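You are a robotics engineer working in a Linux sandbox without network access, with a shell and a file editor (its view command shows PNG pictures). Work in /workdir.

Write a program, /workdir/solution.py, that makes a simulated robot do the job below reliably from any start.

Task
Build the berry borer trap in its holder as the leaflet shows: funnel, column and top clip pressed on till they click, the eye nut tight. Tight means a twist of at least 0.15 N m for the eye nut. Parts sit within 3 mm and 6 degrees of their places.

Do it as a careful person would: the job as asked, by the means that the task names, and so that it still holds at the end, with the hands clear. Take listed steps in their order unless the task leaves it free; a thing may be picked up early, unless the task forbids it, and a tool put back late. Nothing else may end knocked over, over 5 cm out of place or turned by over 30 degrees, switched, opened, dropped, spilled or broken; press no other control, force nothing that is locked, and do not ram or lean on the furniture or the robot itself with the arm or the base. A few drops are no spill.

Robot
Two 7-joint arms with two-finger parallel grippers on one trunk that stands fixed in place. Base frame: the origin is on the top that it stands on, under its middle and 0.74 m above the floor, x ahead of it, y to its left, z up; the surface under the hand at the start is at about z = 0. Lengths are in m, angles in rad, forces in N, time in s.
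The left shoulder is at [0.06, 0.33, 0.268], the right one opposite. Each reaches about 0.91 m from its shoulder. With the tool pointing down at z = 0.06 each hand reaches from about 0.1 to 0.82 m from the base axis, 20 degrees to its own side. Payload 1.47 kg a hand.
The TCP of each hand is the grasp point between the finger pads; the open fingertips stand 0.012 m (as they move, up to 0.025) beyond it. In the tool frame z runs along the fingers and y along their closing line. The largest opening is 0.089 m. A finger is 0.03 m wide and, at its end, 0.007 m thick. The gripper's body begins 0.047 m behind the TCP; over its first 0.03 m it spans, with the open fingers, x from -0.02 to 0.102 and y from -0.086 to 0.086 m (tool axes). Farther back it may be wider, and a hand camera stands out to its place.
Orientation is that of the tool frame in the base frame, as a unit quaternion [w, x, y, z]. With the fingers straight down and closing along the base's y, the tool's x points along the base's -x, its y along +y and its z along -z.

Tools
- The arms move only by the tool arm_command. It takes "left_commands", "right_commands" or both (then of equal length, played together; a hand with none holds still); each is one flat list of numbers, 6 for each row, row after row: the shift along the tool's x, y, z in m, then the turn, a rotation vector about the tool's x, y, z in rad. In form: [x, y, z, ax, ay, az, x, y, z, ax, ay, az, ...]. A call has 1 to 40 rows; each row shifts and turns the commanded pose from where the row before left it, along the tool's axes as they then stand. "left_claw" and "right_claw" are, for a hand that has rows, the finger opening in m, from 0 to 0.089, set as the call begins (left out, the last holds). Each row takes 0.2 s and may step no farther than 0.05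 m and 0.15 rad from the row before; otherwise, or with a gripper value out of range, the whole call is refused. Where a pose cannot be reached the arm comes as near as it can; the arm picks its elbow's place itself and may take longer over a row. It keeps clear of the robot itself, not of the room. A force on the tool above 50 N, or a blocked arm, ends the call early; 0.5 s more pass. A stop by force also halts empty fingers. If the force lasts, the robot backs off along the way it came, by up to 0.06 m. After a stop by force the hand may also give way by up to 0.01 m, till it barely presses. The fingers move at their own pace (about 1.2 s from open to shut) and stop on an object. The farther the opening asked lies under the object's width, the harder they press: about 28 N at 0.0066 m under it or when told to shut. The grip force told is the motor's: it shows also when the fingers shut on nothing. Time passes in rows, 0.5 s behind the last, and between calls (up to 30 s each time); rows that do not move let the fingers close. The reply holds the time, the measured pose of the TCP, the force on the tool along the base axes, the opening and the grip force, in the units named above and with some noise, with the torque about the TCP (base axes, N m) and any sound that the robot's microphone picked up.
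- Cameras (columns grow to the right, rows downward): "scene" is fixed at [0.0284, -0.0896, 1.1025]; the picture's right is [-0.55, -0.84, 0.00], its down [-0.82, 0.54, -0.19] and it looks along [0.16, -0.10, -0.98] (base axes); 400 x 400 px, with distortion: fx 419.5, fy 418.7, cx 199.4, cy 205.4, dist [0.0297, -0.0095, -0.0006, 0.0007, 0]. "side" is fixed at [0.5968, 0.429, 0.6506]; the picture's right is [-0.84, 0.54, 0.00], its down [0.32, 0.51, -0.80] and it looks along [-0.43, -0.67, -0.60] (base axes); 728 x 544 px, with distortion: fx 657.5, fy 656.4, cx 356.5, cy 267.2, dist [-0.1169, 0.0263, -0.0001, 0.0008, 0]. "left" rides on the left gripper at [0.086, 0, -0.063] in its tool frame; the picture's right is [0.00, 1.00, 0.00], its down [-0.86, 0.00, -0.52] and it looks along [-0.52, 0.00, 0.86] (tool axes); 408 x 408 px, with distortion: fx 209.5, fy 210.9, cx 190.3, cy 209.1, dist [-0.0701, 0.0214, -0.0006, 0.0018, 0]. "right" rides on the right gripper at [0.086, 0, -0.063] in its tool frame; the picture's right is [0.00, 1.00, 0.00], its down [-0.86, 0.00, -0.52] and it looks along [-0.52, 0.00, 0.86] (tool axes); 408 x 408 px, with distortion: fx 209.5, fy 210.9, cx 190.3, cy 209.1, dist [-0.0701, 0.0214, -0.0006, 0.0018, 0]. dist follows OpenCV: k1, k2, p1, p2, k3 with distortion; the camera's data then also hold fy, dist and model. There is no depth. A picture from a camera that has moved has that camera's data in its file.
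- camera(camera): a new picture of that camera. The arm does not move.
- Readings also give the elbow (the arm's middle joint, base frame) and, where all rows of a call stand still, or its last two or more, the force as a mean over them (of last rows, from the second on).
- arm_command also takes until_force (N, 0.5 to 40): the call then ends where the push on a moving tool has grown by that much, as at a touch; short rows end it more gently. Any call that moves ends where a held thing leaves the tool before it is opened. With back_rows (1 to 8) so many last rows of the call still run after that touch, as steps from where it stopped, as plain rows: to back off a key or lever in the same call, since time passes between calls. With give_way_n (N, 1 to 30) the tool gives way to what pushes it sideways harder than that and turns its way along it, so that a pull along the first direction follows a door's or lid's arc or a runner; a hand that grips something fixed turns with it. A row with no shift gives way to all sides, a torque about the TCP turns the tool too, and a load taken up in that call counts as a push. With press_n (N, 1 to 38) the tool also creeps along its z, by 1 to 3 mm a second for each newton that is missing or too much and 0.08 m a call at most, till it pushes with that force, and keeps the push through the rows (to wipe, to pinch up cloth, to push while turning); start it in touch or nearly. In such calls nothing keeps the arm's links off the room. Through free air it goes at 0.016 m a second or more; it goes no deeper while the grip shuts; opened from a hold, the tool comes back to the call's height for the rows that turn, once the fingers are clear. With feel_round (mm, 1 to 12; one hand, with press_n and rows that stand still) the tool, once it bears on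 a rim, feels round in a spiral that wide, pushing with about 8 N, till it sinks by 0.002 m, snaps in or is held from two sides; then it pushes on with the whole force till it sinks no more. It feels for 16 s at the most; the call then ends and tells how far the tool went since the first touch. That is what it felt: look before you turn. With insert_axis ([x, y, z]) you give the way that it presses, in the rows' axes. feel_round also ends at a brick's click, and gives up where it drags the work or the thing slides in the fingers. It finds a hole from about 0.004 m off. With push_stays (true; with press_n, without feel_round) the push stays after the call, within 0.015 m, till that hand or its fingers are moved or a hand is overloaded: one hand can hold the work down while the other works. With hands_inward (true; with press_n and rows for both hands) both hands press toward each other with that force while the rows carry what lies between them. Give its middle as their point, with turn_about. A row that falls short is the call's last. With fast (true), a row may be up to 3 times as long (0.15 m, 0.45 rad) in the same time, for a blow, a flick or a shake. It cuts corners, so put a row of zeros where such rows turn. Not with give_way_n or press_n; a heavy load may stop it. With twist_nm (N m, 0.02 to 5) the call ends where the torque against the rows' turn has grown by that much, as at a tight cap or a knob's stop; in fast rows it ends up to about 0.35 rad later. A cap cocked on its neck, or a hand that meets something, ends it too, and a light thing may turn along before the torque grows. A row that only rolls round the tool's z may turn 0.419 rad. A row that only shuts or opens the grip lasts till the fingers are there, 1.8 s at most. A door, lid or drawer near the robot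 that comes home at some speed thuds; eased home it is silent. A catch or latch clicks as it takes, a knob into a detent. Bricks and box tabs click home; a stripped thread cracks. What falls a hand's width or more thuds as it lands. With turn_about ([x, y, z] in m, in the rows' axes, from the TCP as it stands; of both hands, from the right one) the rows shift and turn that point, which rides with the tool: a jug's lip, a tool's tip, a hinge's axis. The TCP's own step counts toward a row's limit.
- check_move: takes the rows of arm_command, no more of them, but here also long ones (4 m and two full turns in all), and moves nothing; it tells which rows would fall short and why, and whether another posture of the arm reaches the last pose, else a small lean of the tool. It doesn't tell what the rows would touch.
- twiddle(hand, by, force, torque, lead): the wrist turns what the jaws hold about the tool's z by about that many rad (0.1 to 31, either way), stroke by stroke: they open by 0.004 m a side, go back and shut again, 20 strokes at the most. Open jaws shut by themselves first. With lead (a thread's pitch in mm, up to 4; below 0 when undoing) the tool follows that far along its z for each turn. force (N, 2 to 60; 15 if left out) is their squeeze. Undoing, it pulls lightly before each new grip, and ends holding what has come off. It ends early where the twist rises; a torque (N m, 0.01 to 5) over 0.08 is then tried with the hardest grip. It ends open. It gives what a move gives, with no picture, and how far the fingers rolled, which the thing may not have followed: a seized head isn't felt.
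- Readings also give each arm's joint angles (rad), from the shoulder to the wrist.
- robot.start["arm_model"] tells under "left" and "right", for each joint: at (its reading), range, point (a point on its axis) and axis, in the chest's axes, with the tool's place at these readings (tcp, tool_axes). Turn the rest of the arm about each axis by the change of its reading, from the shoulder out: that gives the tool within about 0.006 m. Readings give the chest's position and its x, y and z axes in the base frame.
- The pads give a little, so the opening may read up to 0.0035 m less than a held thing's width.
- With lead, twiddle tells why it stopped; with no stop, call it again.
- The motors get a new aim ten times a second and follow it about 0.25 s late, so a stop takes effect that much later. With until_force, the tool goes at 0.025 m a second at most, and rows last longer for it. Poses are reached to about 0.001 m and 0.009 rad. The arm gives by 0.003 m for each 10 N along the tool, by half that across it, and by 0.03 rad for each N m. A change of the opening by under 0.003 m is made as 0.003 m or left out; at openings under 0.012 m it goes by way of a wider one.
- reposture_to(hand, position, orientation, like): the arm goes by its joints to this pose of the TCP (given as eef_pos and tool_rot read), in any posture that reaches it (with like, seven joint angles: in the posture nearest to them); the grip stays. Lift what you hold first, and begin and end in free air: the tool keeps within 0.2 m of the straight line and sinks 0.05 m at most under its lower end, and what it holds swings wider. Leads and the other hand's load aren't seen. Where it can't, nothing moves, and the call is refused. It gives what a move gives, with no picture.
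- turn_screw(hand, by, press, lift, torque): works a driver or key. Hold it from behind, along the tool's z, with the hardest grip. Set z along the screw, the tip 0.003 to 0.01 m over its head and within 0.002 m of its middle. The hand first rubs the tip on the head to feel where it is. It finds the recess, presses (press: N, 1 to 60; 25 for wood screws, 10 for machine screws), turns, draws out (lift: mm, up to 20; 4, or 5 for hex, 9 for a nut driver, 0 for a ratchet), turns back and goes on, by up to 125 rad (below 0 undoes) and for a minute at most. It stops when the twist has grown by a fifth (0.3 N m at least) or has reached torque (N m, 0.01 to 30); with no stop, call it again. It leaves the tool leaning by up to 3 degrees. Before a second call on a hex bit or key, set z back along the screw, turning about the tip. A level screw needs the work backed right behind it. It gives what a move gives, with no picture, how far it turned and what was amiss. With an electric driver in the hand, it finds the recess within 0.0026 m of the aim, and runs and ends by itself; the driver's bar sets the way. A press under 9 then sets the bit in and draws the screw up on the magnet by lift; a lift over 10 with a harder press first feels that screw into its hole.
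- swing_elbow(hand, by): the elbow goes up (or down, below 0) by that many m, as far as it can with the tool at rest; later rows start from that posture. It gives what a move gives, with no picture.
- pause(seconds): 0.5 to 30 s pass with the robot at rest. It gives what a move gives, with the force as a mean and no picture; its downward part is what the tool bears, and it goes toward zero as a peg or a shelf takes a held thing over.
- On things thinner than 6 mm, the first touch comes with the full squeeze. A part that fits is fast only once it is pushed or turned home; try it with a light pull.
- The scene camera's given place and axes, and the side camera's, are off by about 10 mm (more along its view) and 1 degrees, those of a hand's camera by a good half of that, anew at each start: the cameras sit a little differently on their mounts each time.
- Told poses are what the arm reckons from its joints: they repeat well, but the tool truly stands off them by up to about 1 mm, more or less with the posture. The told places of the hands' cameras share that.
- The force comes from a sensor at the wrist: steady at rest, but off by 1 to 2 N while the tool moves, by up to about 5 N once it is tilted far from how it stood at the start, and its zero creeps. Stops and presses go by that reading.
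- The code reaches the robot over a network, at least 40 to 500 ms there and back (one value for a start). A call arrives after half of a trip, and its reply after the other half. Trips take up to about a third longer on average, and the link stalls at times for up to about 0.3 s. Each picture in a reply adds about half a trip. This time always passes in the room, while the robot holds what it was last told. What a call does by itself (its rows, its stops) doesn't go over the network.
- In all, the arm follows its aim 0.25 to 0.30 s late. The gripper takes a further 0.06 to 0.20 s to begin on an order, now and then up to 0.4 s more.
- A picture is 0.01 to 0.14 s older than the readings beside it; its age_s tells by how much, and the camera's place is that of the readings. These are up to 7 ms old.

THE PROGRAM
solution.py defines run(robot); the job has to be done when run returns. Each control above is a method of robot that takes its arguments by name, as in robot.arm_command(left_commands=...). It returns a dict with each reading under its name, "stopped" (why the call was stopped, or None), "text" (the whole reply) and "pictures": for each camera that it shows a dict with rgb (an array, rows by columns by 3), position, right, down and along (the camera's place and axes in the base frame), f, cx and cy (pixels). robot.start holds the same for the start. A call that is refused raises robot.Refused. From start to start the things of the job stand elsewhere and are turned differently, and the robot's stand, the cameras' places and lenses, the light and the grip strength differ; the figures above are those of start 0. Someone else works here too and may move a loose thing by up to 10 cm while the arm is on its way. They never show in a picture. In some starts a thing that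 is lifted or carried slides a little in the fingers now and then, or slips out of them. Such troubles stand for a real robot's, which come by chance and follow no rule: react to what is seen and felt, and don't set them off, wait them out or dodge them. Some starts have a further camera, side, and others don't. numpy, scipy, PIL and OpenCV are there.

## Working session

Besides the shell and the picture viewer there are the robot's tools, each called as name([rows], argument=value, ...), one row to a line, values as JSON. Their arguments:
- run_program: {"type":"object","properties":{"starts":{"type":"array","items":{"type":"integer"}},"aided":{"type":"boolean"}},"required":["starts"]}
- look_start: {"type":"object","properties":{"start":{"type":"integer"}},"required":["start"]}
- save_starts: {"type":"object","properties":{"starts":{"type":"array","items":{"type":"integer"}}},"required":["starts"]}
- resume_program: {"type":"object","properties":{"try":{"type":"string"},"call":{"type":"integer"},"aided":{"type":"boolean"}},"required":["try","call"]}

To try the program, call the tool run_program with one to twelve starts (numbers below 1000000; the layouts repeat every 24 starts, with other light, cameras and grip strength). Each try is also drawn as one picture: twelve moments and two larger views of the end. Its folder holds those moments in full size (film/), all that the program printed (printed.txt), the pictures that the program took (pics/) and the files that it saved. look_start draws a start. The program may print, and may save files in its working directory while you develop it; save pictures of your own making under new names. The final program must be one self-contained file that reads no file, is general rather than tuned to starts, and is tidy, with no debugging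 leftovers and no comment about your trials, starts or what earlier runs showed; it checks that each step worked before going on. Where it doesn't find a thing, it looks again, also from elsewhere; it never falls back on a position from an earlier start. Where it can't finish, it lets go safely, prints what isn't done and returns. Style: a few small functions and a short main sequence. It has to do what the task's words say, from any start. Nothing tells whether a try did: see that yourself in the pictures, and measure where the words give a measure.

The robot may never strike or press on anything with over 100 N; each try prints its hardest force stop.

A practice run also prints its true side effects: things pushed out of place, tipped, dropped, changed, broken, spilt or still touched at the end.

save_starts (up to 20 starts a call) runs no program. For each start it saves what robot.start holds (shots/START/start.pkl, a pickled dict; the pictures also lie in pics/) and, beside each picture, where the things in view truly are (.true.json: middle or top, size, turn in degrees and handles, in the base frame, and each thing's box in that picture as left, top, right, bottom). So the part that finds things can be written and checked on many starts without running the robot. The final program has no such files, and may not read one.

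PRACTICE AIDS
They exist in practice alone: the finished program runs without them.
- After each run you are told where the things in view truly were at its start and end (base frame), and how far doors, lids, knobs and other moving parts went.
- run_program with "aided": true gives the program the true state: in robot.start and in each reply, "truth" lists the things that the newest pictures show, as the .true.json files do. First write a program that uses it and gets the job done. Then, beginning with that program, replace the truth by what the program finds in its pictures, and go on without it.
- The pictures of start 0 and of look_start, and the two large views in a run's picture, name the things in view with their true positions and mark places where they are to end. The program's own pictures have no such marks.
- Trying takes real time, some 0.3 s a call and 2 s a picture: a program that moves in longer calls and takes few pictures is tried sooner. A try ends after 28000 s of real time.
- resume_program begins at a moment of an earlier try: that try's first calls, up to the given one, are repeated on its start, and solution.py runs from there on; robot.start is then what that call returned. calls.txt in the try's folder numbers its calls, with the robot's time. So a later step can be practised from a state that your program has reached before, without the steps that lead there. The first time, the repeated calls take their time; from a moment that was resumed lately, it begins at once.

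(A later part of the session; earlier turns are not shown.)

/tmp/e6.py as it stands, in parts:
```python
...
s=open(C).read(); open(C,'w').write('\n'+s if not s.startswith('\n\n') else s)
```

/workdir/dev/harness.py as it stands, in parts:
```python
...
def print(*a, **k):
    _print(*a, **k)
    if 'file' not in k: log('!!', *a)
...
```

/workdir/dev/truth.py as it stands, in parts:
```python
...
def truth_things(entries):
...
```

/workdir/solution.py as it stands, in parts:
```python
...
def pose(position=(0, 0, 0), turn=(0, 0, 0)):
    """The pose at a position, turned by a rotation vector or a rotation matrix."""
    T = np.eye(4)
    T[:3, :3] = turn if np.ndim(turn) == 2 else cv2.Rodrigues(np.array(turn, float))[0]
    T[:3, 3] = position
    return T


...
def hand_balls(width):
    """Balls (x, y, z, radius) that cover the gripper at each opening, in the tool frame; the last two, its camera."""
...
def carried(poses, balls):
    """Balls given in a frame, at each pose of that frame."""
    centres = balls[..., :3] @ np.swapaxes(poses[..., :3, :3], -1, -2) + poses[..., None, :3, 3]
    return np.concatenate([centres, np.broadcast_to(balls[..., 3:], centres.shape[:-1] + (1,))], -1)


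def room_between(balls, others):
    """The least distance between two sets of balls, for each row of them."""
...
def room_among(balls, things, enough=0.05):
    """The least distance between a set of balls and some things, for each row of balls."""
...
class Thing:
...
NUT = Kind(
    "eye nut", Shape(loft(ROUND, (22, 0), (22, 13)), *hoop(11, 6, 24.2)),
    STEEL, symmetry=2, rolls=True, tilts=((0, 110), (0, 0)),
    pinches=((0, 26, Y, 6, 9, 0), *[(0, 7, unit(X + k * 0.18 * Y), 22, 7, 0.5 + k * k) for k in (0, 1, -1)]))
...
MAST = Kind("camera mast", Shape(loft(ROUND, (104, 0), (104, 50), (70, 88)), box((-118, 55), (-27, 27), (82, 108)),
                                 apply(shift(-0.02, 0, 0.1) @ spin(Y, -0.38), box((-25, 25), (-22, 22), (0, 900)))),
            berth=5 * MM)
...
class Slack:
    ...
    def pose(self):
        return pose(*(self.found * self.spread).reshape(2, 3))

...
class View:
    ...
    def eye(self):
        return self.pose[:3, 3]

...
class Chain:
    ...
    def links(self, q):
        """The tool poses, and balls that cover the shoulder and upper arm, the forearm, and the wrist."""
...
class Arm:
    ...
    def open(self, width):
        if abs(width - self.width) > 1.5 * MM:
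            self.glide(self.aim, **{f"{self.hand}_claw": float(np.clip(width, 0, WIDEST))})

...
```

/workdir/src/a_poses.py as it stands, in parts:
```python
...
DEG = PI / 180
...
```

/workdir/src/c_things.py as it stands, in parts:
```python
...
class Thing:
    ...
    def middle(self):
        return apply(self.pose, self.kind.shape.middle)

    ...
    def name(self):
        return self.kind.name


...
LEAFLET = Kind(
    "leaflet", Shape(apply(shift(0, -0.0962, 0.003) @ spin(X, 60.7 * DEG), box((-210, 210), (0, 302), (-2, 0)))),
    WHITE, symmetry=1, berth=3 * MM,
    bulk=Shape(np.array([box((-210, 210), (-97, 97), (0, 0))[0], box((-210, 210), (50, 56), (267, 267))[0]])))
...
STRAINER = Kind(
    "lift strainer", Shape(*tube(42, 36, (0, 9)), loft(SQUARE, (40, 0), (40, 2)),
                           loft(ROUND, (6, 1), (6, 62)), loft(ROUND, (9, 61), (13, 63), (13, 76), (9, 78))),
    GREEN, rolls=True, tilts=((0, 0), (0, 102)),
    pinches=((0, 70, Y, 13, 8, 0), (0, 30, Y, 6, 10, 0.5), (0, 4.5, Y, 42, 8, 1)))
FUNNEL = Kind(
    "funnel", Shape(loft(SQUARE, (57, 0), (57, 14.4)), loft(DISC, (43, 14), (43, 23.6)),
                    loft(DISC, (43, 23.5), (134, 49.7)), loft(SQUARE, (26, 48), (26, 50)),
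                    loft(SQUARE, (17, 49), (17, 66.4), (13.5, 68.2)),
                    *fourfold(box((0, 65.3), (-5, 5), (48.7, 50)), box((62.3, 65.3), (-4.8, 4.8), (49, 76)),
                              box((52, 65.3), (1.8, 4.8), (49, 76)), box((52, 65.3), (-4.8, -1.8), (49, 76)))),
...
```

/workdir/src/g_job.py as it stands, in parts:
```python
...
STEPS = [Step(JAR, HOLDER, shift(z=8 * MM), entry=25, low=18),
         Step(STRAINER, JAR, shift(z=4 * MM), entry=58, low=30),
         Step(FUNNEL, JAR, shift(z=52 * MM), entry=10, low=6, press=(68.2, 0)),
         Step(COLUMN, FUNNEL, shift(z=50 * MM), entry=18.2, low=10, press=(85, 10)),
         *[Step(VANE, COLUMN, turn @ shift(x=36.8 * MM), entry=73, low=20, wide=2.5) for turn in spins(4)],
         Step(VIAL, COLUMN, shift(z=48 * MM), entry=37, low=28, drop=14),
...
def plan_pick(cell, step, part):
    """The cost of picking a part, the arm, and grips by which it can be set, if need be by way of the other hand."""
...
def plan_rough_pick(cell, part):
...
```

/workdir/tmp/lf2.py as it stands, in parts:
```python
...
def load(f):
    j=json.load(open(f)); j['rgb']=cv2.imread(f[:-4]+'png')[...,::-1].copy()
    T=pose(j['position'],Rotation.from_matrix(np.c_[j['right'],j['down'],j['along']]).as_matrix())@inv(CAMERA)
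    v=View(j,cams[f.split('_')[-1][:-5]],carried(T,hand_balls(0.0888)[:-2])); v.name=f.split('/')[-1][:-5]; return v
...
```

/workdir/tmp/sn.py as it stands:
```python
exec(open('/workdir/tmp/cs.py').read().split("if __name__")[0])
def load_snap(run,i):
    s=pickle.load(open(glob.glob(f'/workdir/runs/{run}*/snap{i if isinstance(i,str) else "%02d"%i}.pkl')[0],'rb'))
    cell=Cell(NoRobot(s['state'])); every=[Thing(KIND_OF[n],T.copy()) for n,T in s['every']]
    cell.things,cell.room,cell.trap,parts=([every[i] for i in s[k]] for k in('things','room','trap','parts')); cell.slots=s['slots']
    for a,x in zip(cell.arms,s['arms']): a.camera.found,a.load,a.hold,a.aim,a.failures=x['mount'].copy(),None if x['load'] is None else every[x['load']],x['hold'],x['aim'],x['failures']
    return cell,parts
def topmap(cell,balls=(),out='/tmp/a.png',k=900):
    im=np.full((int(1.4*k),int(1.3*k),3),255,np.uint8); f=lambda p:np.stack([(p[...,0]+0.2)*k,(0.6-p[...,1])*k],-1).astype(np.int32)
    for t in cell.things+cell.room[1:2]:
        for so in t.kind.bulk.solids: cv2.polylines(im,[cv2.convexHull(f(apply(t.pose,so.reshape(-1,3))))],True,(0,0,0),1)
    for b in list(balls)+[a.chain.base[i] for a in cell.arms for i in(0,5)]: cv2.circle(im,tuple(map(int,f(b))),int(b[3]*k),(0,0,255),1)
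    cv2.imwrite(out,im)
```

```bash
cd /workdir && cp old/solution_053.py solution.py && sed -n '/STEP 11/,$p' runs/055_start418/trace.txt | cut -c1-130 | uniq -c | head -30; cat > tmp/m1.py <<'E'
exec(open('/workdir/tmp/sn.py').read())
cell,parts=load_snap('055_start418',11); mast=[Thing(MAST,np.eye(4))]
nut=[p for p in parts if p.kind is NUT][0]; print(nut.middle,nut.pose[:3,2])
L=[json.loads(l) for l in open('runs/055_start418/legs.txt')]; seen=set()
print('hand-mast links-mast hand-ownfore hand-ownupper hand-ownbase hh hl lh ll')
for d in L[-330:]:
    if 'refused' not in d: continue
    i=d['hand']=='right'; arm=cell.arms[i]; o=arm.other; q=np.array(d['like'])[None]
    T,u,fo,w=arm.chain.links(q); h=carried(T,hand_balls(d['w'][i]))
    To,uo,foo,wo=o.chain.links(np.array(d[o.hand])[None]); ho=carried(To,hand_balls(d['w'][1-i]))[0]
    lo=np.vstack([uo[0],foo[0],wo[0],o.chain.base]); ls=np.concatenate([u,fo,w],1)
    r=np.array([room_among(h,mast,0.2)+0.005,room_among(ls,mast,0.2)+0.005,room_between(h,fo[:,:3]),room_between(h,u),room_between(h,arm.chain.base),room_between(h,ho),room_between(h,lo),room_between(ls,ho),room_between(ls,lo),room_between(w,u),room_between(w,arm.chain.base)])[:,0]
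    k=(i,)+tuple(q[0].round(1))
    if k not in seen: seen.add(k); print(d['hand'],q[0].round(2),T[0,:3,3].round(3),T[0,:3,2].round(2),(r*1000).astype(int))
E
export OMP_NUM_THREADS=1 OPENBLAS_NUM_THREADS=1; python3 tmp/m1.py
```

```text
      1 == STEP 11 eye nut after call 402 clock 737 cpu 84
      1 403 arm_co R pick>open {'right_claw': 0.036} t741 p[244.5, -171.9, 298.7] w36.0 F[0.4, -0.2, 0.5] 
      1 404 repost L pick>go_to_any>make_room>retire>go  t744 p[332.0, 457.3, 349.6] w88.9 F[-0.5, -0.1, -0.2] 
      1 405 repost R pick>go  t745 p[229.7, -143.1, 360.7] w36.0 F[1.2, -1.3, 1.5] 
      1    REFUSED reposture_to right pick>go it found no way there; nothing moved
      1 406 repost L pick>go_to_any>make_room>retire>go  t746 p[332.3, 456.9, 349.5] w88.9 F[-0.4, -0.3, 0.0] 
      1    REFUSED reposture_to right pick>go it found no way there; nothing moved
      1 407 repost R pick>go  t748 p[178.0, 6.6, 313.7] w36.0 F[1.1, -0.8, 0.9] 
      1    REFUSED reposture_to right pick>go it found no way there; nothing moved
      1 408 repost L pick>go_to_any>make_room>retire>go  t752 p[332.3, 456.8, 349.5] w88.9 F[-0.5, -0.2, -0.1] 
      1 409 repost R pick>go  t753 p[240.5, -17.2, 258.2] w36.0 F[0.8, -0.7, 1.1] 
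      1    REFUSED reposture_to right pick>go it found no way there; nothing moved
      1 410 repost L pick>go_to_any>make_room>retire>go  t754 p[332.4, 456.8, 349.5] w88.9 F[-0.4, -0.3, 0.0] 
      1    REFUSED reposture_to right pick>go it found no way there; nothing moved
      1 411 repost R pick>go  t756 p[182.8, -3.2, 229.8] w36.0 F[0.9, -1.0, 1.1] 
      1    REFUSED reposture_to right pick>go it found no way there; nothing moved
      1 412 repost L pick>go_to_any>make_room>retire>go  t759 p[332.3, 456.6, 349.6] w88.9 F[-0.4, -0.3, -0.1] 
      1 413 repost R pick>go  t760 p[263.4, -30.9, 272.4] w36.0 F[1.1, -1.0, 1.0] 
      1    REFUSED reposture_to right pick>go it found no way there; nothing moved
      1 414 repost R pick>go  t762 p[189.0, -73.1, 294.4] w36.0 F[0.7, -0.4, 0.8] 
      1    REFUSED reposture_to right pick>go it found no way there; nothing moved
      1 415 repost L pick>go_to_any>make_room>retire>go  t763 p[332.3, 456.6, 349.6] w88.9 F[-0.5, -0.2, -0.3] 
      1    REFUSED reposture_to right pick>go it found no way there; nothing moved
      1 416 repost R pick>go  t764 p[169.1, -70.4, 299.4] w36.0 F[0.8, -0.2, 0.8] 
      1    REFUSED reposture_to right pick>go it found no way there; nothing moved
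      1 417 repost L pick>go_to_any>make_room>retire>go  t768 p[332.3, 456.7, 349.6] w88.9 F[-0.4, -0.2, 0.0] 
      1 418 repost R pick>go  t769 p[175.5, -36.3, 277.1] w36.0 F[0.4, -0.5, 0.5] 
      1    REFUSED reposture_to right pick>go it found no way there; nothing moved
      1 419 repost R pick>go  t770 p[163.6, -131.0, 335.0] w36.0 F[0.7, -0.5, 0.6] 
      1    REFUSED reposture_to right pick>go it found no way there; nothing moved
[0.0285 0.0775 0.0084] [-0.0594 -0.9379 -0.3418]
hand-mast links-mast hand-ownfore hand-ownupper hand-ownbase hh hl lh ll
right [ 1.63  0.22 -0.    2.14  0.03  0.96  0.1 ] [0.031 0.113 0.098] [-0.01 -0.17 -0.98] [ 38  46 165 304 325 353  29 295  16 187 298]
right [1.65 0.16 0.01 2.16 0.03 1.   0.13] [0.017 0.104 0.116] [-0.01 -0.17 -0.98] [ 29  42 164 296 317 359  43 308  24 186 297]
right [1.65 0.23 0.01 2.16 0.03 0.93 0.13] [0.017 0.109 0.089] [-0.01 -0.17 -0.98] [ 34  32 167 305 323 366  36 308  21 186 293]
right [ 1.57  0.25 -0.04  2.14  0.02  0.92  0.02] [0.074 0.115 0.084] [-0.01 -0.17 -0.98] [ 38  72 167 308 327 330  27 269  25 187 295]
right [1.58 0.25 0.07 2.15 0.01 0.92 0.14] [0.024 0.113 0.085] [-0.01 -0.17 -0.99] [ 38  37 167 308 327 362  31 302  18 186 294]
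right [ 1.54  0.26 -0.06  2.15  0.01  0.9  -0.03] [0.099 0.112 0.078] [-0.01 -0.17 -0.98] [ 32  92 168 309 325 321  38 260  32 186 292]
right [1.66 0.19 0.02 2.18 0.03 0.95 0.15] [0.009 0.101 0.1  ] [-0.01 -0.17 -0.98] [ 26  31 166 298 315 372  46 317  28 184 289]
right [1.6  0.2  0.1  2.23 0.02 0.88 0.19] [-0.002  0.09   0.079] [-0.01 -0.18 -0.98] [ 16  15 169 298 307 394  61 336  42 179 274]
right [ 1.52  0.2   0.09  2.2  -0.    0.91  0.11] [0.039 0.101 0.088] [-0.01 -0.17 -0.99] [ 29  51 167 299 313 360  40 300  31 182 282]
left [-0.79 -0.6  -0.    2.23 -0.    1.51  1.57] [0.272 0.542 0.35 ] [ 0. -0. -1.] [205 121 129 177 219 353 311  44  18 179 314]
```

```bash
cd /workdir && cat > tmp/m2.py <<'E'
exec(open('/workdir/tmp/sn.py').read())
for n in (10,34,202,226,250,274,298,418, 12,204,228,252,276,300,420, 52,220,244,268,292,412,8,200,416):
    if os.path.isdir(f'/workdir/shots/{n}'):
        th=truth_things([t for f in glob.glob(f'/workdir/shots/{n}/pics/*.true.json') for t in json.load(open(f))['things']])
        print(n,[(t.name[-3:],t.middle[:2].round(2).tolist()) for t in th if t.kind in(NUT,FUNNEL,LEAFLET)])
cell,parts=load_snap('055_start418',11); nut=[p for p in parts if p.kind is NUT][0]
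for a in cell.arms: a.failures=[]
def show(part,p):
    c,arm,g=p; T=part.pose@g['tool']; print(round(c,2),arm.hand,len(g),np.unique(T[:,:3,2].round(1),axis=0).tolist()[:6])
show(nut,plan_pick(cell,STEPS[11],nut)); show(nut,plan_rough_pick(cell,nut))
cell,parts=load_snap('055_start420',1); s=[p for p in parts if p.kind is STRAINER][0]; s.pose=pose((-0.111,-0.012,0),124*DEG*Z)
for a in cell.arms: a.failures=[]
show(s,plan_pick(cell,STEPS[1],s)); show(s,plan_rough_pick(cell,s))
E
export OMP_NUM_THREADS=1 OPENBLAS_NUM_THREADS=1; python3 tmp/m2.py
```

```text
10 [('nel', [0.24, 0.09]), ('nut', [0.03, 0.08]), ('let', [0.52, -0.18])]
34 [('nel', [0.24, 0.09]), ('nut', [0.03, 0.08]), ('let', [0.52, -0.18])]
202 [('nel', [0.24, 0.09]), ('nut', [0.03, 0.08]), ('let', [0.52, -0.18])]
226 [('nel', [0.24, 0.09]), ('nut', [0.03, 0.08]), ('let', [0.52, -0.18])]
250 [('nel', [0.24, 0.09]), ('nut', [0.03, 0.08]), ('let', [0.52, -0.18])]
274 [('nel', [0.24, 0.09]), ('nut', [0.03, 0.08]), ('let', [0.52, -0.18])]
298 [('nel', [0.24, 0.09]), ('nut', [0.03, 0.08]), ('let', [0.52, -0.18])]
418 [('nel', [0.24, 0.09]), ('nut', [0.03, 0.08]), ('let', [0.52, -0.18])]
12 [('nel', [0.22, -0.06]), ('nut', [0.06, -0.12]), ('let', [0.45, 0.04])]
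276 [('nel', [0.22, -0.06]), ('nut', [0.06, -0.12]), ('let', [0.45, 0.04])]
300 [('nel', [0.22, -0.06]), ('nut', [0.06, -0.12]), ('let', [0.45, 0.04])]
420 [('nel', [0.22, -0.06]), ('nut', [0.06, -0.12]), ('let', [0.45, 0.04])]
52 [('nel', [0.17, 0.04]), ('nut', [0.14, 0.2]), ('let', [0.46, 0.07])]
268 [('nel', [0.17, 0.04]), ('nut', [0.14, 0.2]), ('let', [0.46, 0.07])]
292 [('nel', [0.17, 0.04]), ('nut', [0.14, 0.2]), ('let', [0.46, 0.07])]
412 [('nel', [0.17, 0.04]), ('nut', [0.14, 0.2]), ('let', [0.46, 0.07])]
8 [('nel', [0.12, 0.1]), ('nut', [-0.01, -0.22]), ('let', [0.54, 0.02])]
200 [('nel', [0.12, 0.1]), ('nut', [-0.01, -0.22]), ('let', [0.54, 0.02])]
416 [('nel', [0.12, 0.1]), ('nut', [-0.01, -0.22]), ('let', [0.54, 0.02])]
4.51 right 6 [[-0.0, -0.2, -1.0]]
0.88 right 39 [[-0.8, -0.2, -0.6], [-0.7, -0.4, -0.6], [-0.6, -0.6, -0.6], [-0.6, 0.0, -0.8], [-0.5, -0.3, -0.8], [-0.5, -0.1, -0.8]]
inf left 0 []
1.34 right 6 [[0.0, 0.8, -0.6], [0.3, 0.5, -0.8], [0.4, 0.4, -0.8], [0.5, 0.3, -0.8], [0.7, 0.4, -0.6]]
```

```bash
cd /workdir && ls && wc -l src/* && cat src/g_job.py
```

```text
build.sh
dev
old
pics
runs
shots
solution.py
src
start0
tmp
   90 src/a_poses.py
  123 src/b_shapes.py
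  199 src/c_things.py
  358 src/d_sight.py
  346 src/e_arms.py
  198 src/f_cell.py
  485 src/g_job.py
 1799 total


# ---------------------------------------------------------------- the leaflet's steps

@dataclass(eq=False)
class Step:
    """A part's seat. Lengths are in mm."""
    kind: Kind
    on: Kind  # the part that bears it
    place: np.ndarray  # its pose in that part's frame
    entry: float  # how far above its seat it first meets the trap
    low: float  # how far above its seat it may stop and yet be let go
    drop: float = 0.0  # how far above its seat the fingers can go no farther
    wide: float = 0.0  # how far outward it keeps till it enters
    press: tuple = ()  # for a part that clicks: the height and the opening at which the fingertips press on it

    def seats(self, trap, height=0.0, aside=(0, 0)):
        """All poses in which the part sits alike, or is alike so far off its seat."""
        bearer = next(thing for thing in trap if thing.kind is self.on)
        alike = spins(12 if self.kind is NUT else self.kind.symmetry)
        return bearer.pose @ self.place @ pose(np.r_[aside, height] * MM) @ alike

    def seat(self, trap, part, height=0.0, aside=(0, 0)):
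        seats = self.seats(trap, height, aside)
        return seats[gap(seats, part.pose)[1].argmin()]

    def offset(self, trap, part):
        """How far a part is from its seat: sideways and upward."""
        x, y, z = (inv(self.seats(trap)[0]) @ part.pose)[:3, 3] / MM
        return np.hypot(x, y), z

    def bears(self, trap, part, height=2.5):
        """Whether a part stands upright on its seat, or no higher than so far above it."""
        aside, above = self.offset(trap, part)
        return aside < 2.5 and -2.5 < above < height and lean_of(part.pose) < 6 * DEG


STEPS = [Step(JAR, HOLDER, shift(z=8 * MM), entry=25, low=18),
         Step(STRAINER, JAR, shift(z=4 * MM), entry=58, low=30),
         Step(FUNNEL, JAR, shift(z=52 * MM), entry=10, low=6, press=(68.2, 0)),
         Step(COLUMN, FUNNEL, shift(z=50 * MM), entry=18.2, low=10, press=(85, 10)),
         *[Step(VANE, COLUMN, turn @ shift(x=36.8 * MM), entry=73, low=20, wide=2.5) for turn in spins(4)],
         Step(VIAL, COLUMN, shift(z=48 * MM), entry=37, low=28, drop=14),
         Step(CLIP, COLUMN, shift(z=75 * MM), entry=10, low=6, press=(33, 10)),
         Step(ROOF, CLIP, shift(z=18 * MM), entry=39, low=8),
         Step(NUT, CLIP, shift(z=49 * MM), entry=8, low=5)]

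BACK, LIFT, HOVER = 0.07, 0.08, 0.04  # m: before a grip, after it, and over a seat
PITCH = 1 * MM  # of the stud's thread
TIGHT = 0.22  # N m, safely over the 0.15 asked for
PECKS = (0, 0), (0, 0.9), (0, -0.9), (-1, 0), (1, 0), (-0.9, 1.5), (-0.9, -1.5)  # mm beside a seat


# ---------------------------------------------------------------- choosing grips

def tilt_cost(tools):
    return 0.5 * lean_of(tools, -Z) ** 2


def open_hands(grips):
    return hand_balls(grips["width"] + AJAR)


def variants(kind, grips):
    """The grips, once for each turn in which the part looks alike."""
    grips = np.repeat(grips, kind.symmetry)
    grips["tool"] = np.tile(spins(kind.symmetry), (len(grips) // kind.symmetry, 1, 1)) @ grips["tool"]
    return grips


def picking_ways(part, grips):
    goals = part.pose @ grips["tool"]
    before = goals @ shift(z=-BACK)
    return np.stack([before, goals, np.where(grips["rough"][:, None, None], before, shift(z=LIFT) @ goals)], 1)


def setting_ways(cell, step, tools):
    """For tool poses in the part's frame and each seat, the way down to it and off, and the cost of the tool's tilt."""
    goals = (step.seats(cell.trap, step.drop) @ tools[:, None]).reshape(-1, 4, 4)
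    above = shift(z=(step.entry - step.drop) * MM + HOVER) @ goals
    return np.stack([above, goals, goals @ shift(z=-0.05)], 1), tilt_cost(goals)


def setting_costs(cell, arm, step, part, hints, count):
    """For each of a part's grips, the cost of setting it with an arm; those with low hints are tried first."""
    grips = part.kind.grips
    ways, costs = setting_ways(cell, step, grips["tool"])
    seats = len(ways) // len(grips)
    totals = arm.reach(ways, np.repeat(working_hand(grips["width"]), seats, 0), cell.obstacles(part),
                       costs + np.repeat(grips["cost"] + hints, seats), count=count)[1]
    return totals.reshape(-1, seats).min(1) - hints


def takers(kind, costs, givers):
    """The grips that set a part best, and their costs for each giving hand: infinite where the hands would meet."""
    best = np.argsort(costs)[:96 // kind.symmetry]
    grips = kind.grips[best]
    grips["cost"] = costs[best]
    grips = variants(kind, grips)
    hands = carried(grips["tool"], open_hands(grips))
    room = np.array([room_between(hands, giver) for giver in givers])
    return grips, grips["cost"] + np.where(room > MM, 0.004 / np.maximum(room, MM), np.inf)


def plan_pick(cell, step, part):
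    """The cost of picking a part, the arm, and grips by which it can be set, if need be by way of the other hand."""
    kind, plans = part.kind, []
    grips = variants(kind, kind.grips)
    ways = picking_ways(part, grips)
    hints = np.minimum(tilt_cost(ways[:, 1]).reshape(-1, kind.symmetry).min(1), 2)
    for count, handed in ((80, False), (400, True)):
        setting = {arm: setting_costs(cell, arm, step, part, hints, count) if step else kind.grips["cost"]
                   for arm in cell.arms}
        for arm in cell.arms:
            onward = setting[arm]
            if handed:
                givers = carried(kind.grips["tool"], open_hands(kind.grips))
                onward = np.minimum(onward, 2 + kind.grips["cost"] + takers(kind, setting[arm.other], givers)[1].min(1))
            grips["cost"] = tilt_cost(ways[:, 1]) + np.repeat(onward, kind.symmetry)
            totals = arm.reach(ways, open_hands(grips), cell.obstacles(part), grips["cost"], count=count)[1]
            plans.append((totals.min(), arm, grips[totals < totals.min() + 1]))
        plans.sort(key=FIRST)
        if plans[0][0] < 4:
            break
    return plans[0]


def rough_grips(part):
    """Grips from above across any side of a part, good enough to get it out of a corner."""
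    shape, grips = part.kind.shape, []
    points, centre = apply(part.pose, shape.edges[0]), apply(part.pose, shape.filling.mean(0))
    choices = spins(24), np.arange(-3, 4) * 0.3, (0, -0.35, 0.35), (0, -1, 1, -2, 2)
    for turn, tilt, lean, aside in itertools.product(*choices):
        tip = pose(centre) @ turn @ spin(X, lean) @ spin(Y, tilt) @ DOWN @ shift(x=aside * (3 * MM + shape.radius / 6))
        tip = tip @ shift(z=min((tip[2, 3] - 15 * MM * abs(tip[2, 0]) - 0.5 * MM) / -tip[2, 2], 8 * MM))
        x, y, z = apply(inv(tip), points).T
        held, beyond = (y[(np.abs(x) < 15 * MM + more) & (z < more)] for more in (-0.5 * MM, 2 * MM))
        if len(held) and np.ptp(beyond) < min(np.ptp(held) + 6 * MM, WIDEST - AJAR):
            tool = tip @ shift(0, (held.max() + held.min()) / 2, -tip_depth(np.ptp(held)))
            grips.append((inv(part.pose) @ tool, np.ptp(held), tilt_cost(tool) + abs(lean) + 0.3 * abs(aside), True))
    return np.array(grips, GRIP)


def plan_rough_pick(cell, part):
    grips, plans = rough_grips(part), []
    ways = picking_ways(part, grips)
    for arm in cell.arms:
        totals = arm.reach(ways, open_hands(grips), cell.obstacles(part), grips["cost"], count=200)[1]
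        plans.append((totals.min(initial=np.inf), arm, grips[np.isfinite(totals)]))
    return min(plans, key=FIRST)


def meeting_places(cell, giver, grips):
    """Ways for the giver's hand where the other can take its load by one of some grips, and their costs."""
    taker, part = giver.other, giver.load
    poses = np.tile(np.eye(4), (6000, 1, 1))
    poses[:, :3, :3] = Rotation.from_quat(cell.random.normal(size=(len(poses), 4))).as_matrix()
    places = poses[:, :3, 3] = cell.random.uniform((0.22, -0.3, 0.14), (0.5, 0.3, 0.26), (len(poses), 3))
    grips = cell.random.choice(grips, len(poses))
    giving, taking = poses @ inv(giver.hold), poses @ grips["tool"]
    costs = grips["cost"] + 20 * np.maximum(0.18 - np.linalg.norm((places - cell.trap[0].middle)[:, :2], axis=1), 0)
    for arm, tools in ((giver, giving), (taker, taking)):
        costs += 2 - 2 * (tools[:, :3, 2] * unit(places - arm.chain.points[1] - 0.15 * Z)).sum(1)
    giving, taking = np.stack([giving, giving @ shift(z=-0.05)], 1), np.stack([taking @ shift(z=-BACK), taking], 1)
    takers_q, costs = taker.reach(taking, open_hands(grips), cell.obstacles(part), costs, count=150)
    givers_q, costs = giver.reach(giving, giver.tool_balls(), cell.obstacles(part), costs, count=150)
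    good = np.isfinite(costs)
    links = giver.body(givers_q[good], NO_BALLS), taker.body(takers_q[good], NO_BALLS)
    costs[good] += np.where(room_between(*links) > 0.02, 0, np.inf)
    return giving, costs


# ---------------------------------------------------------------- handling parts

def grasp(arm, part, grip):
    """Go in along the fingers and shut them on a part."""
    goal = part.pose @ grip["tool"]
    arm.move(goal @ shift(z=-0.8 * BACK))
    arm.touch(goal, 6, 5 * MM)
    if gap(goal, arm.tool)[0] < 3 * MM:
        arm.open(0)
        width = arm.width
        if width > MM and (grip["rough"] or -4 * MM < width - grip["width"] < 2.5 * MM):
            arm.load, arm.hold = part, inv(grip["tool"])
            return
        arm.open(max(width, grip["width"]) + AJAR)
    arm.failures.append(goal)
    arm.glide(goal @ shift(z=-BACK))
    raise Trouble(f"the {arm.hand} hand got no hold of the {part.name}")


def release(arm):
    arm.load = None
    arm.open(arm.width + AJAR)
    arm.move(arm.aim @ shift(z=-0.05))


def bring_a_hand(cell, ways, width):
    """Bring one of the hands, opened so far, to the beginning of one of some ways; returns the arm and the way."""
    for arm in sorted(cell.arms, key=lambda arm: gap(arm.tool, ways[0, 0])[0] + lean_of(arm.tool, -Z)):
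        best = arm.go_to_any(ways, tool_balls=hand_balls(width))
        if best is not None:
            arm.open(width)
            return arm, ways[best]
    raise Trouble("no hand can get at the part")


def pick(cell, step, part):
    """Look at a part from close by, and lift it."""
    for _ in range(4):
        _, arm, grips = plan_pick(cell, step, part)
        if not len(grips):
            _, arm, grips = plan_rough_pick(cell, part)
        if not len(grips):
            cell.lose(part, "offers no grip")
        ways = picking_ways(part, grips)
        arm.open(grips["width"].min() + AJAR)
        best = arm.go_to_any(ways, grips["cost"], tool_balls=open_hands(grips))
        if best is None:
            arm.failures += list(ways[:, 0])
            continue
        arm.open(grips[best]["width"] + AJAR)
        if not cell.see_again(part, [arm.look()]):
            cell.lose(part)
        alike = variants(part.kind, grips[[best]])
        ways = picking_ways(part, alike)
        best = gap(ways[:, 0], arm.tool)[1].argmin()
        room = room_among(carried(ways[best, 1], open_hands(alike[best])), cell.obstacles(part))
        if is_near(ways[best, 0], arm.tool) and room > -MM:
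            grasp(arm, part, alike[best])
            arm.glide(ways[best, 2])
            if not alike[best]["rough"]:
                return arm
            put_down(cell, arm)
            cell.lose(part, "was moved into the open")
    raise Trouble(f"the {part.name} could not be picked")


def hand_over(cell, step, giver):
    """Pass a part to the other hand, in a grip by which it can be set."""
    taker, part = giver.other, giver.load

    def givers_hand():
        return carried(inv(giver.hold), hand_balls(giver.width + AJAR))

    setting = setting_costs(cell, taker, step, part, 0, 400)
    for _ in range(4):
        grips, (costs,) = takers(part.kind, setting, [givers_hand()])
        grips["cost"] = costs
        grips = grips[costs < costs.min() + 0.5]
        if not len(grips) or giver.go_to_any(*meeting_places(cell, giver, grips)) is None:
            continue
        links = giver.body(tool_balls=NO_BALLS)
        best = taker.go_to_any(picking_ways(part, grips)[:, :2], grips["cost"], links, open_hands(grips))
        if best is None:
            giver.failures.append(giver.tool)
            continue
        taker.open(grips[best]["width"] + AJAR)
        if not cell.see_load(giver, [taker.look(), giver.look()]):
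            break
        room = room_between(carried(grips[best]["tool"], open_hands(grips[best])), givers_hand())
        if is_near(picking_ways(part, grips)[best, 0], taker.tool) and room > -MM:
            grasp(taker, part, grips[best])
            return release(giver)
    put_down(cell, giver)
    raise Trouble(f"the {part.name} could not be passed to the other hand")


def put_down(cell, arm):
    """Lay a held part on a free place of the bench, between the robot and the leaflet."""
    part, kind = arm.load, arm.load.kind
    leaflet = next(thing for thing in cell.things if thing.kind is LEAFLET)
    corners = [each.chain.base[0, :3] for each in cell.arms] + [apply(leaflet.pose, x * X) for x in (-0.3, 0.3)]
    spots = cell.random.dirichlet([0.7] * 4, 400) @ corners * [1, 1, 0]
    balls = np.c_[spots + 0.06 * Z, np.full(len(spots), kind.shape.radius)][:, None]
    room = np.minimum(room_among(balls, cell.obstacles(part)[1:], 0.07),
                      room_between(balls, np.vstack([each.chain.base for each in cell.arms])) - 0.08)
    far = np.abs(np.linalg.norm(spots - cell.trap[0].middle, axis=1) - 0.22)
    spots = spots[np.argsort(far - 10 * room)[:5]]
    places, costs = zip(*[(pose(spot) @ turn @ rest @ like, 0.3 * min(i, 1)) for spot in spots for turn in spins(8)
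                          for i, rest in enumerate(kind.rests) for like in spins(kind.symmetry)])
    anyhow = [pose(spot + kind.shape.radius * Z) @ turn @ DOWN @ arm.hold for spot in spots for turn in spins(8)]
    goals = np.array([*places, *anyhow]) @ inv(arm.hold)
    ways = np.stack([shift(z=HOVER + kind.shape.radius) @ goals, goals, goals @ shift(z=-0.05)], 1)
    costs = tilt_cost(goals) + [*costs, *[4] * len(anyhow)]
    best = arm.go_to_any(ways, costs, tool_balls=hand_balls(arm.width + AJAR))
    if best is None:
        raise Trouble(f"there is no way to put the {part.name} down")
    arm.touch(shift(z=-0.06) @ goals[best], 3, 2.5 * MM)
    release(arm)
    part.pose = goals[best] @ arm.hold


def clear_holder(cell, parts):
    """Move aside the parts that the growing trap would make hard to get at."""
    later = copy.copy(cell)
    later.trap = cell.trap[:1]
    for done, (step, part) in enumerate(zip(STEPS, parts)):
        later.things = [thing for thing in cell.things if thing not in parts[:done]] + later.trap[1:]
        if np.linalg.norm(part.middle - cell.trap[0].middle) < 0.17 and done > 2 and part.kind is not VANE:
            if plan_pick(later, step, part)[0] > max(plan_pick(cell, None, part)[0] + 4.5, 6):
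                persist(cell, part, lambda: put_down(cell, cell.carrier(part) or pick(cell, None, part)))
        later.trap.append(Thing(step.kind, step.seats(later.trap)[0]))


# ---------------------------------------------------------------- setting parts

def watch(cell, arm, step, shunned):
    """A picture from the other hand of where a part enters its seat."""
    seat = step.seats(cell.trap)[0]
    body = arm.body(tool_balls=hand_balls(arm.width + AJAR))
    down = min(0.0, seat[2, 3] - arm.load.pose[2, 3]) * Z
    beside = np.vstack([body + [*way, 4 * MM] for way in (0 * down, down / 2, down, down - 0.05 * arm.tool[:3, 2])])
    arm.other.open(WIDEST)
    return cell.look_at(apply(seat, (step.entry + 10) * MM * Z), 0.19, 0.4, [shunned], [arm.other], beside)


def tool_over(cell, arm, step, height, aside=(0, 0)):
    """The tool pose that puts the load so many mm off its seat."""
    return step.seat(cell.trap, arm.load, height, aside) @ inv(arm.hold)


def present(cell, step, part):
    """Bring a held part over its seat and measure it there from several sides; returns the arm that holds it."""
    for _ in range(4):
        arm = cell.carrier(part)
        ways, costs = setting_ways(cell, step, inv(arm.hold)[None])
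        hand = working_hand(arm.width)
        if arm.go_to_any(ways, np.where(costs + arm.doubts(ways) < 3, costs, np.inf), tool_balls=hand) is None:
            hand_over(cell, step, arm)
            continue
        views = watch(cell, arm, step, np.cross(Z, arm.tool[:3, 1])) + [arm.look()]
        if not cell.see_load(arm, views):
            views += watch(cell, arm, step, views[0].eye - part.middle)
            if not cell.see_load(arm, views):
                put_down(cell, arm)
                raise Trouble(f"the {part.name} does not show in the hand")
        room = room_among(carried(tool_over(cell, arm, step, step.low - 3), hand), cell.obstacles(part))
        if is_near(tool_over(cell, arm, step, step.entry + HOVER / MM), arm.tool) and room > 0:
            close = step.entry + 10, (step.wide, 0)
            arm.touch(tool_over(cell, arm, step, *close), 4, 5 * MM)
            views = [arm.other.look()]
            views += watch(cell, arm, step, views[0].eye - part.middle) + [arm.look()]
            if cell.see_load(arm, views) and gap(step.seat(cell.trap, part, *close), part.pose)[0] < 4 * MM:
                return arm
            arm.touch(shift(z=HOVER) @ arm.aim, 6, 5 * MM)
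    raise Trouble(f"the {part.name} could not be brought over its seat")


def lower(cell, arm, step):
    """Lower a held part into its seat; where it catches, try a little to the sides."""
    part, height = arm.load, step.entry
    for aside in PECKS:
        arm.touch(tool_over(cell, arm, step, height + 3, aside), 5)
        free = arm.reading("force")[2]
        arm.touch(tool_over(cell, arm, step, step.drop - 3, aside), 3)
        height = step.offset(cell.trap, part)[1]
        if height < step.low:
            return
        arm.touch(tool_over(cell, arm, step, height + 3, aside), 8)
        if step.kind is NUT and arm.reading("force")[2] < free - 1.4:  # it is on the thread: the trap hangs on it
            arm.glide(tool_over(cell, arm, step, height, aside))
            return
    arm.failures.append(tool_over(cell, arm, step, step.drop))
    arm.touch(tool_over(cell, arm, step, step.entry + 25), 8, 5 * MM)
    raise Trouble(f"the {part.name} catches {height:.0f} mm above its seat")


def press_home(cell, step, part):
    """Press on a part with the fingertips till it clicks."""
    height, width = np.array(step.press) * MM
    goals = part.pose @ spins(4) @ shift(z=height) @ DOWN @ shift(z=-tip_depth(width))
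    arm, way = bring_a_hand(cell, np.stack([shift(z=z) @ goals for z in (0.025, 3 * MM)], 1), width)
    arm.touch(shift(z=-0.01) @ way[1], 4)
    for force in (18, 28, 38):
        if not cell.heard("snap"):
            cell.call("arm_command", **{f"{arm.hand}_commands": [0.0] * 6 * 10}, press_n=force)
    arm.move(shift(z=0.025) @ way[0])


def screw(cell, part):
    """Turn the nut down the stud by half turns till it is tight."""
    goals = part.pose @ spins(2) @ shift(z=17 * MM) @ DOWN @ shift(z=-tip_depth(6 * MM))
    rolls = [goals @ spin(Z, angle) for angle in np.linspace(0, PI + 0.3, 5)]
    arm, way = bring_a_hand(cell, np.stack([shift(z=HOVER) @ goals, *rolls], 1), 0.04)
    arm.touch(way[1], 4, 5 * MM)
    tight, strokes = False, 0
    while not tight and strokes < 14:
        start = way[1] @ shift(z=min(strokes, 8) * PITCH / 2)
        arm.roll(start, -0.4)
        arm.open(0)
        tight = (arm.roll(start @ shift(z=PITCH / 2) @ spin(Z, PI), 0.1, twist_nm=TIGHT)
                 and arm.roll(arm.aim @ spin(Z, 0.3), 0.02, twist_nm=TIGHT))
        arm.open(0.04)
        strokes += 1
    arm.move(shift(z=0.05) @ arm.aim)
    if not tight:
        raise Trouble("the eye nut does not get tight")


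def is_seated(cell, step, part, views):
    """Fit a part that was let go at its seat to the pictures; tells whether it sits there."""
    seat = part.pose = step.seat(cell.trap, part)
    fit(views, cell.trap, cell.trap_slacks(), cell.things)
    upright = pose(part.middle, seat[:3, :3]) @ spin(X, PI / 2)
    rating = search(part, views, cell.things, upright, 16 * MM, 0, (3 * MM, 1), trust=1.2)
    return rating > PLAUSIBLE and step.bears(cell.trap, part)


def check_seat(cell, step, part):
    """Make sure that a part sits in its place, looking from more sides while it does not seem to."""
    views, middle = [arm.look() for arm in cell.arms], part.middle
    for looks in range(3):
        if looks:
            views += cell.look_at(middle, 0.19, 0.5, [views[-1].eye - middle])
        if is_seated(cell, step, part, views):
            return
    cell.lose(part)


def set_part(cell, step, part):
    if not cell.carrier(part) and not step.bears(cell.trap, part, step.low if step.press or step.kind is NUT else 2.5):
        pick(cell, step, part)
    if cell.carrier(part):
        arm = present(cell, step, part)
        lower(cell, arm, step)
        release(arm)
    if step.press and not cell.heard("snap"):
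        press_home(cell, step, part)
    if step.kind is NUT:
        screw(cell, part)
    if not (step.press and cell.heard("snap")):
        check_seat(cell, step, part)
        if step.press:
            raise Trouble(f"the {part.name} did not click")
    part.pose = step.seat(cell.trap, part)
    cell.trap.append(part)


def persist(cell, part, work, seats=()):
    """Do some work with a part; after each trouble, draw the hands back, find the part if it is lost, and try again."""
    for _ in range(10):
        try:
            if part not in cell.things:
                slots = [slot for slot in cell.slots if all(gap(slot, thing.pose)[0] > 8 * MM for thing in cell.things)]
                cell.seek(part, [*seats] + (slots if part.kind is VANE else []))
            return work()
        except Trouble as trouble:
            print(trouble)
            for arm in cell.arms:
                arm.back_off(part)
    raise Trouble(f"the {part.name} could not be handled")


def mount(cell, step, part):
    cell.sounds.clear()
    for arm in cell.arms:
        arm.failures.clear()
    persist(cell, part, lambda: set_part(cell, step, part), step.seats(cell.trap)[:1])


def stand_clear(cell):
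    """Lay down whatever is still held, and take the hands away from the work."""
    for arm in cell.arms:
        try:
            if arm.load:
                put_down(cell, arm)
            arm.retire()
        except Trouble as trouble:
            print(trouble)


def run(robot):
    cell = Cell(robot)
    try:
        found = cell.survey([FUNNEL, ROOF, JAR, COLUMN, CLIP, STRAINER, VIAL, NUT])
        parts = sorted(found, key=lambda part: [step.kind for step in STEPS].index(part.kind))
        clear_holder(cell, parts)
        for step, part in zip(STEPS, parts):
            mount(cell, step, part)
    except (Trouble, robot.Refused) as trouble:
        left = [step.kind.name for step in STEPS[len(cell.trap[1:]):]]
        print(f"Stopped: {trouble}. Not done: {', '.join(left)}.")
    if cell.trap:
        stand_clear(cell)
```

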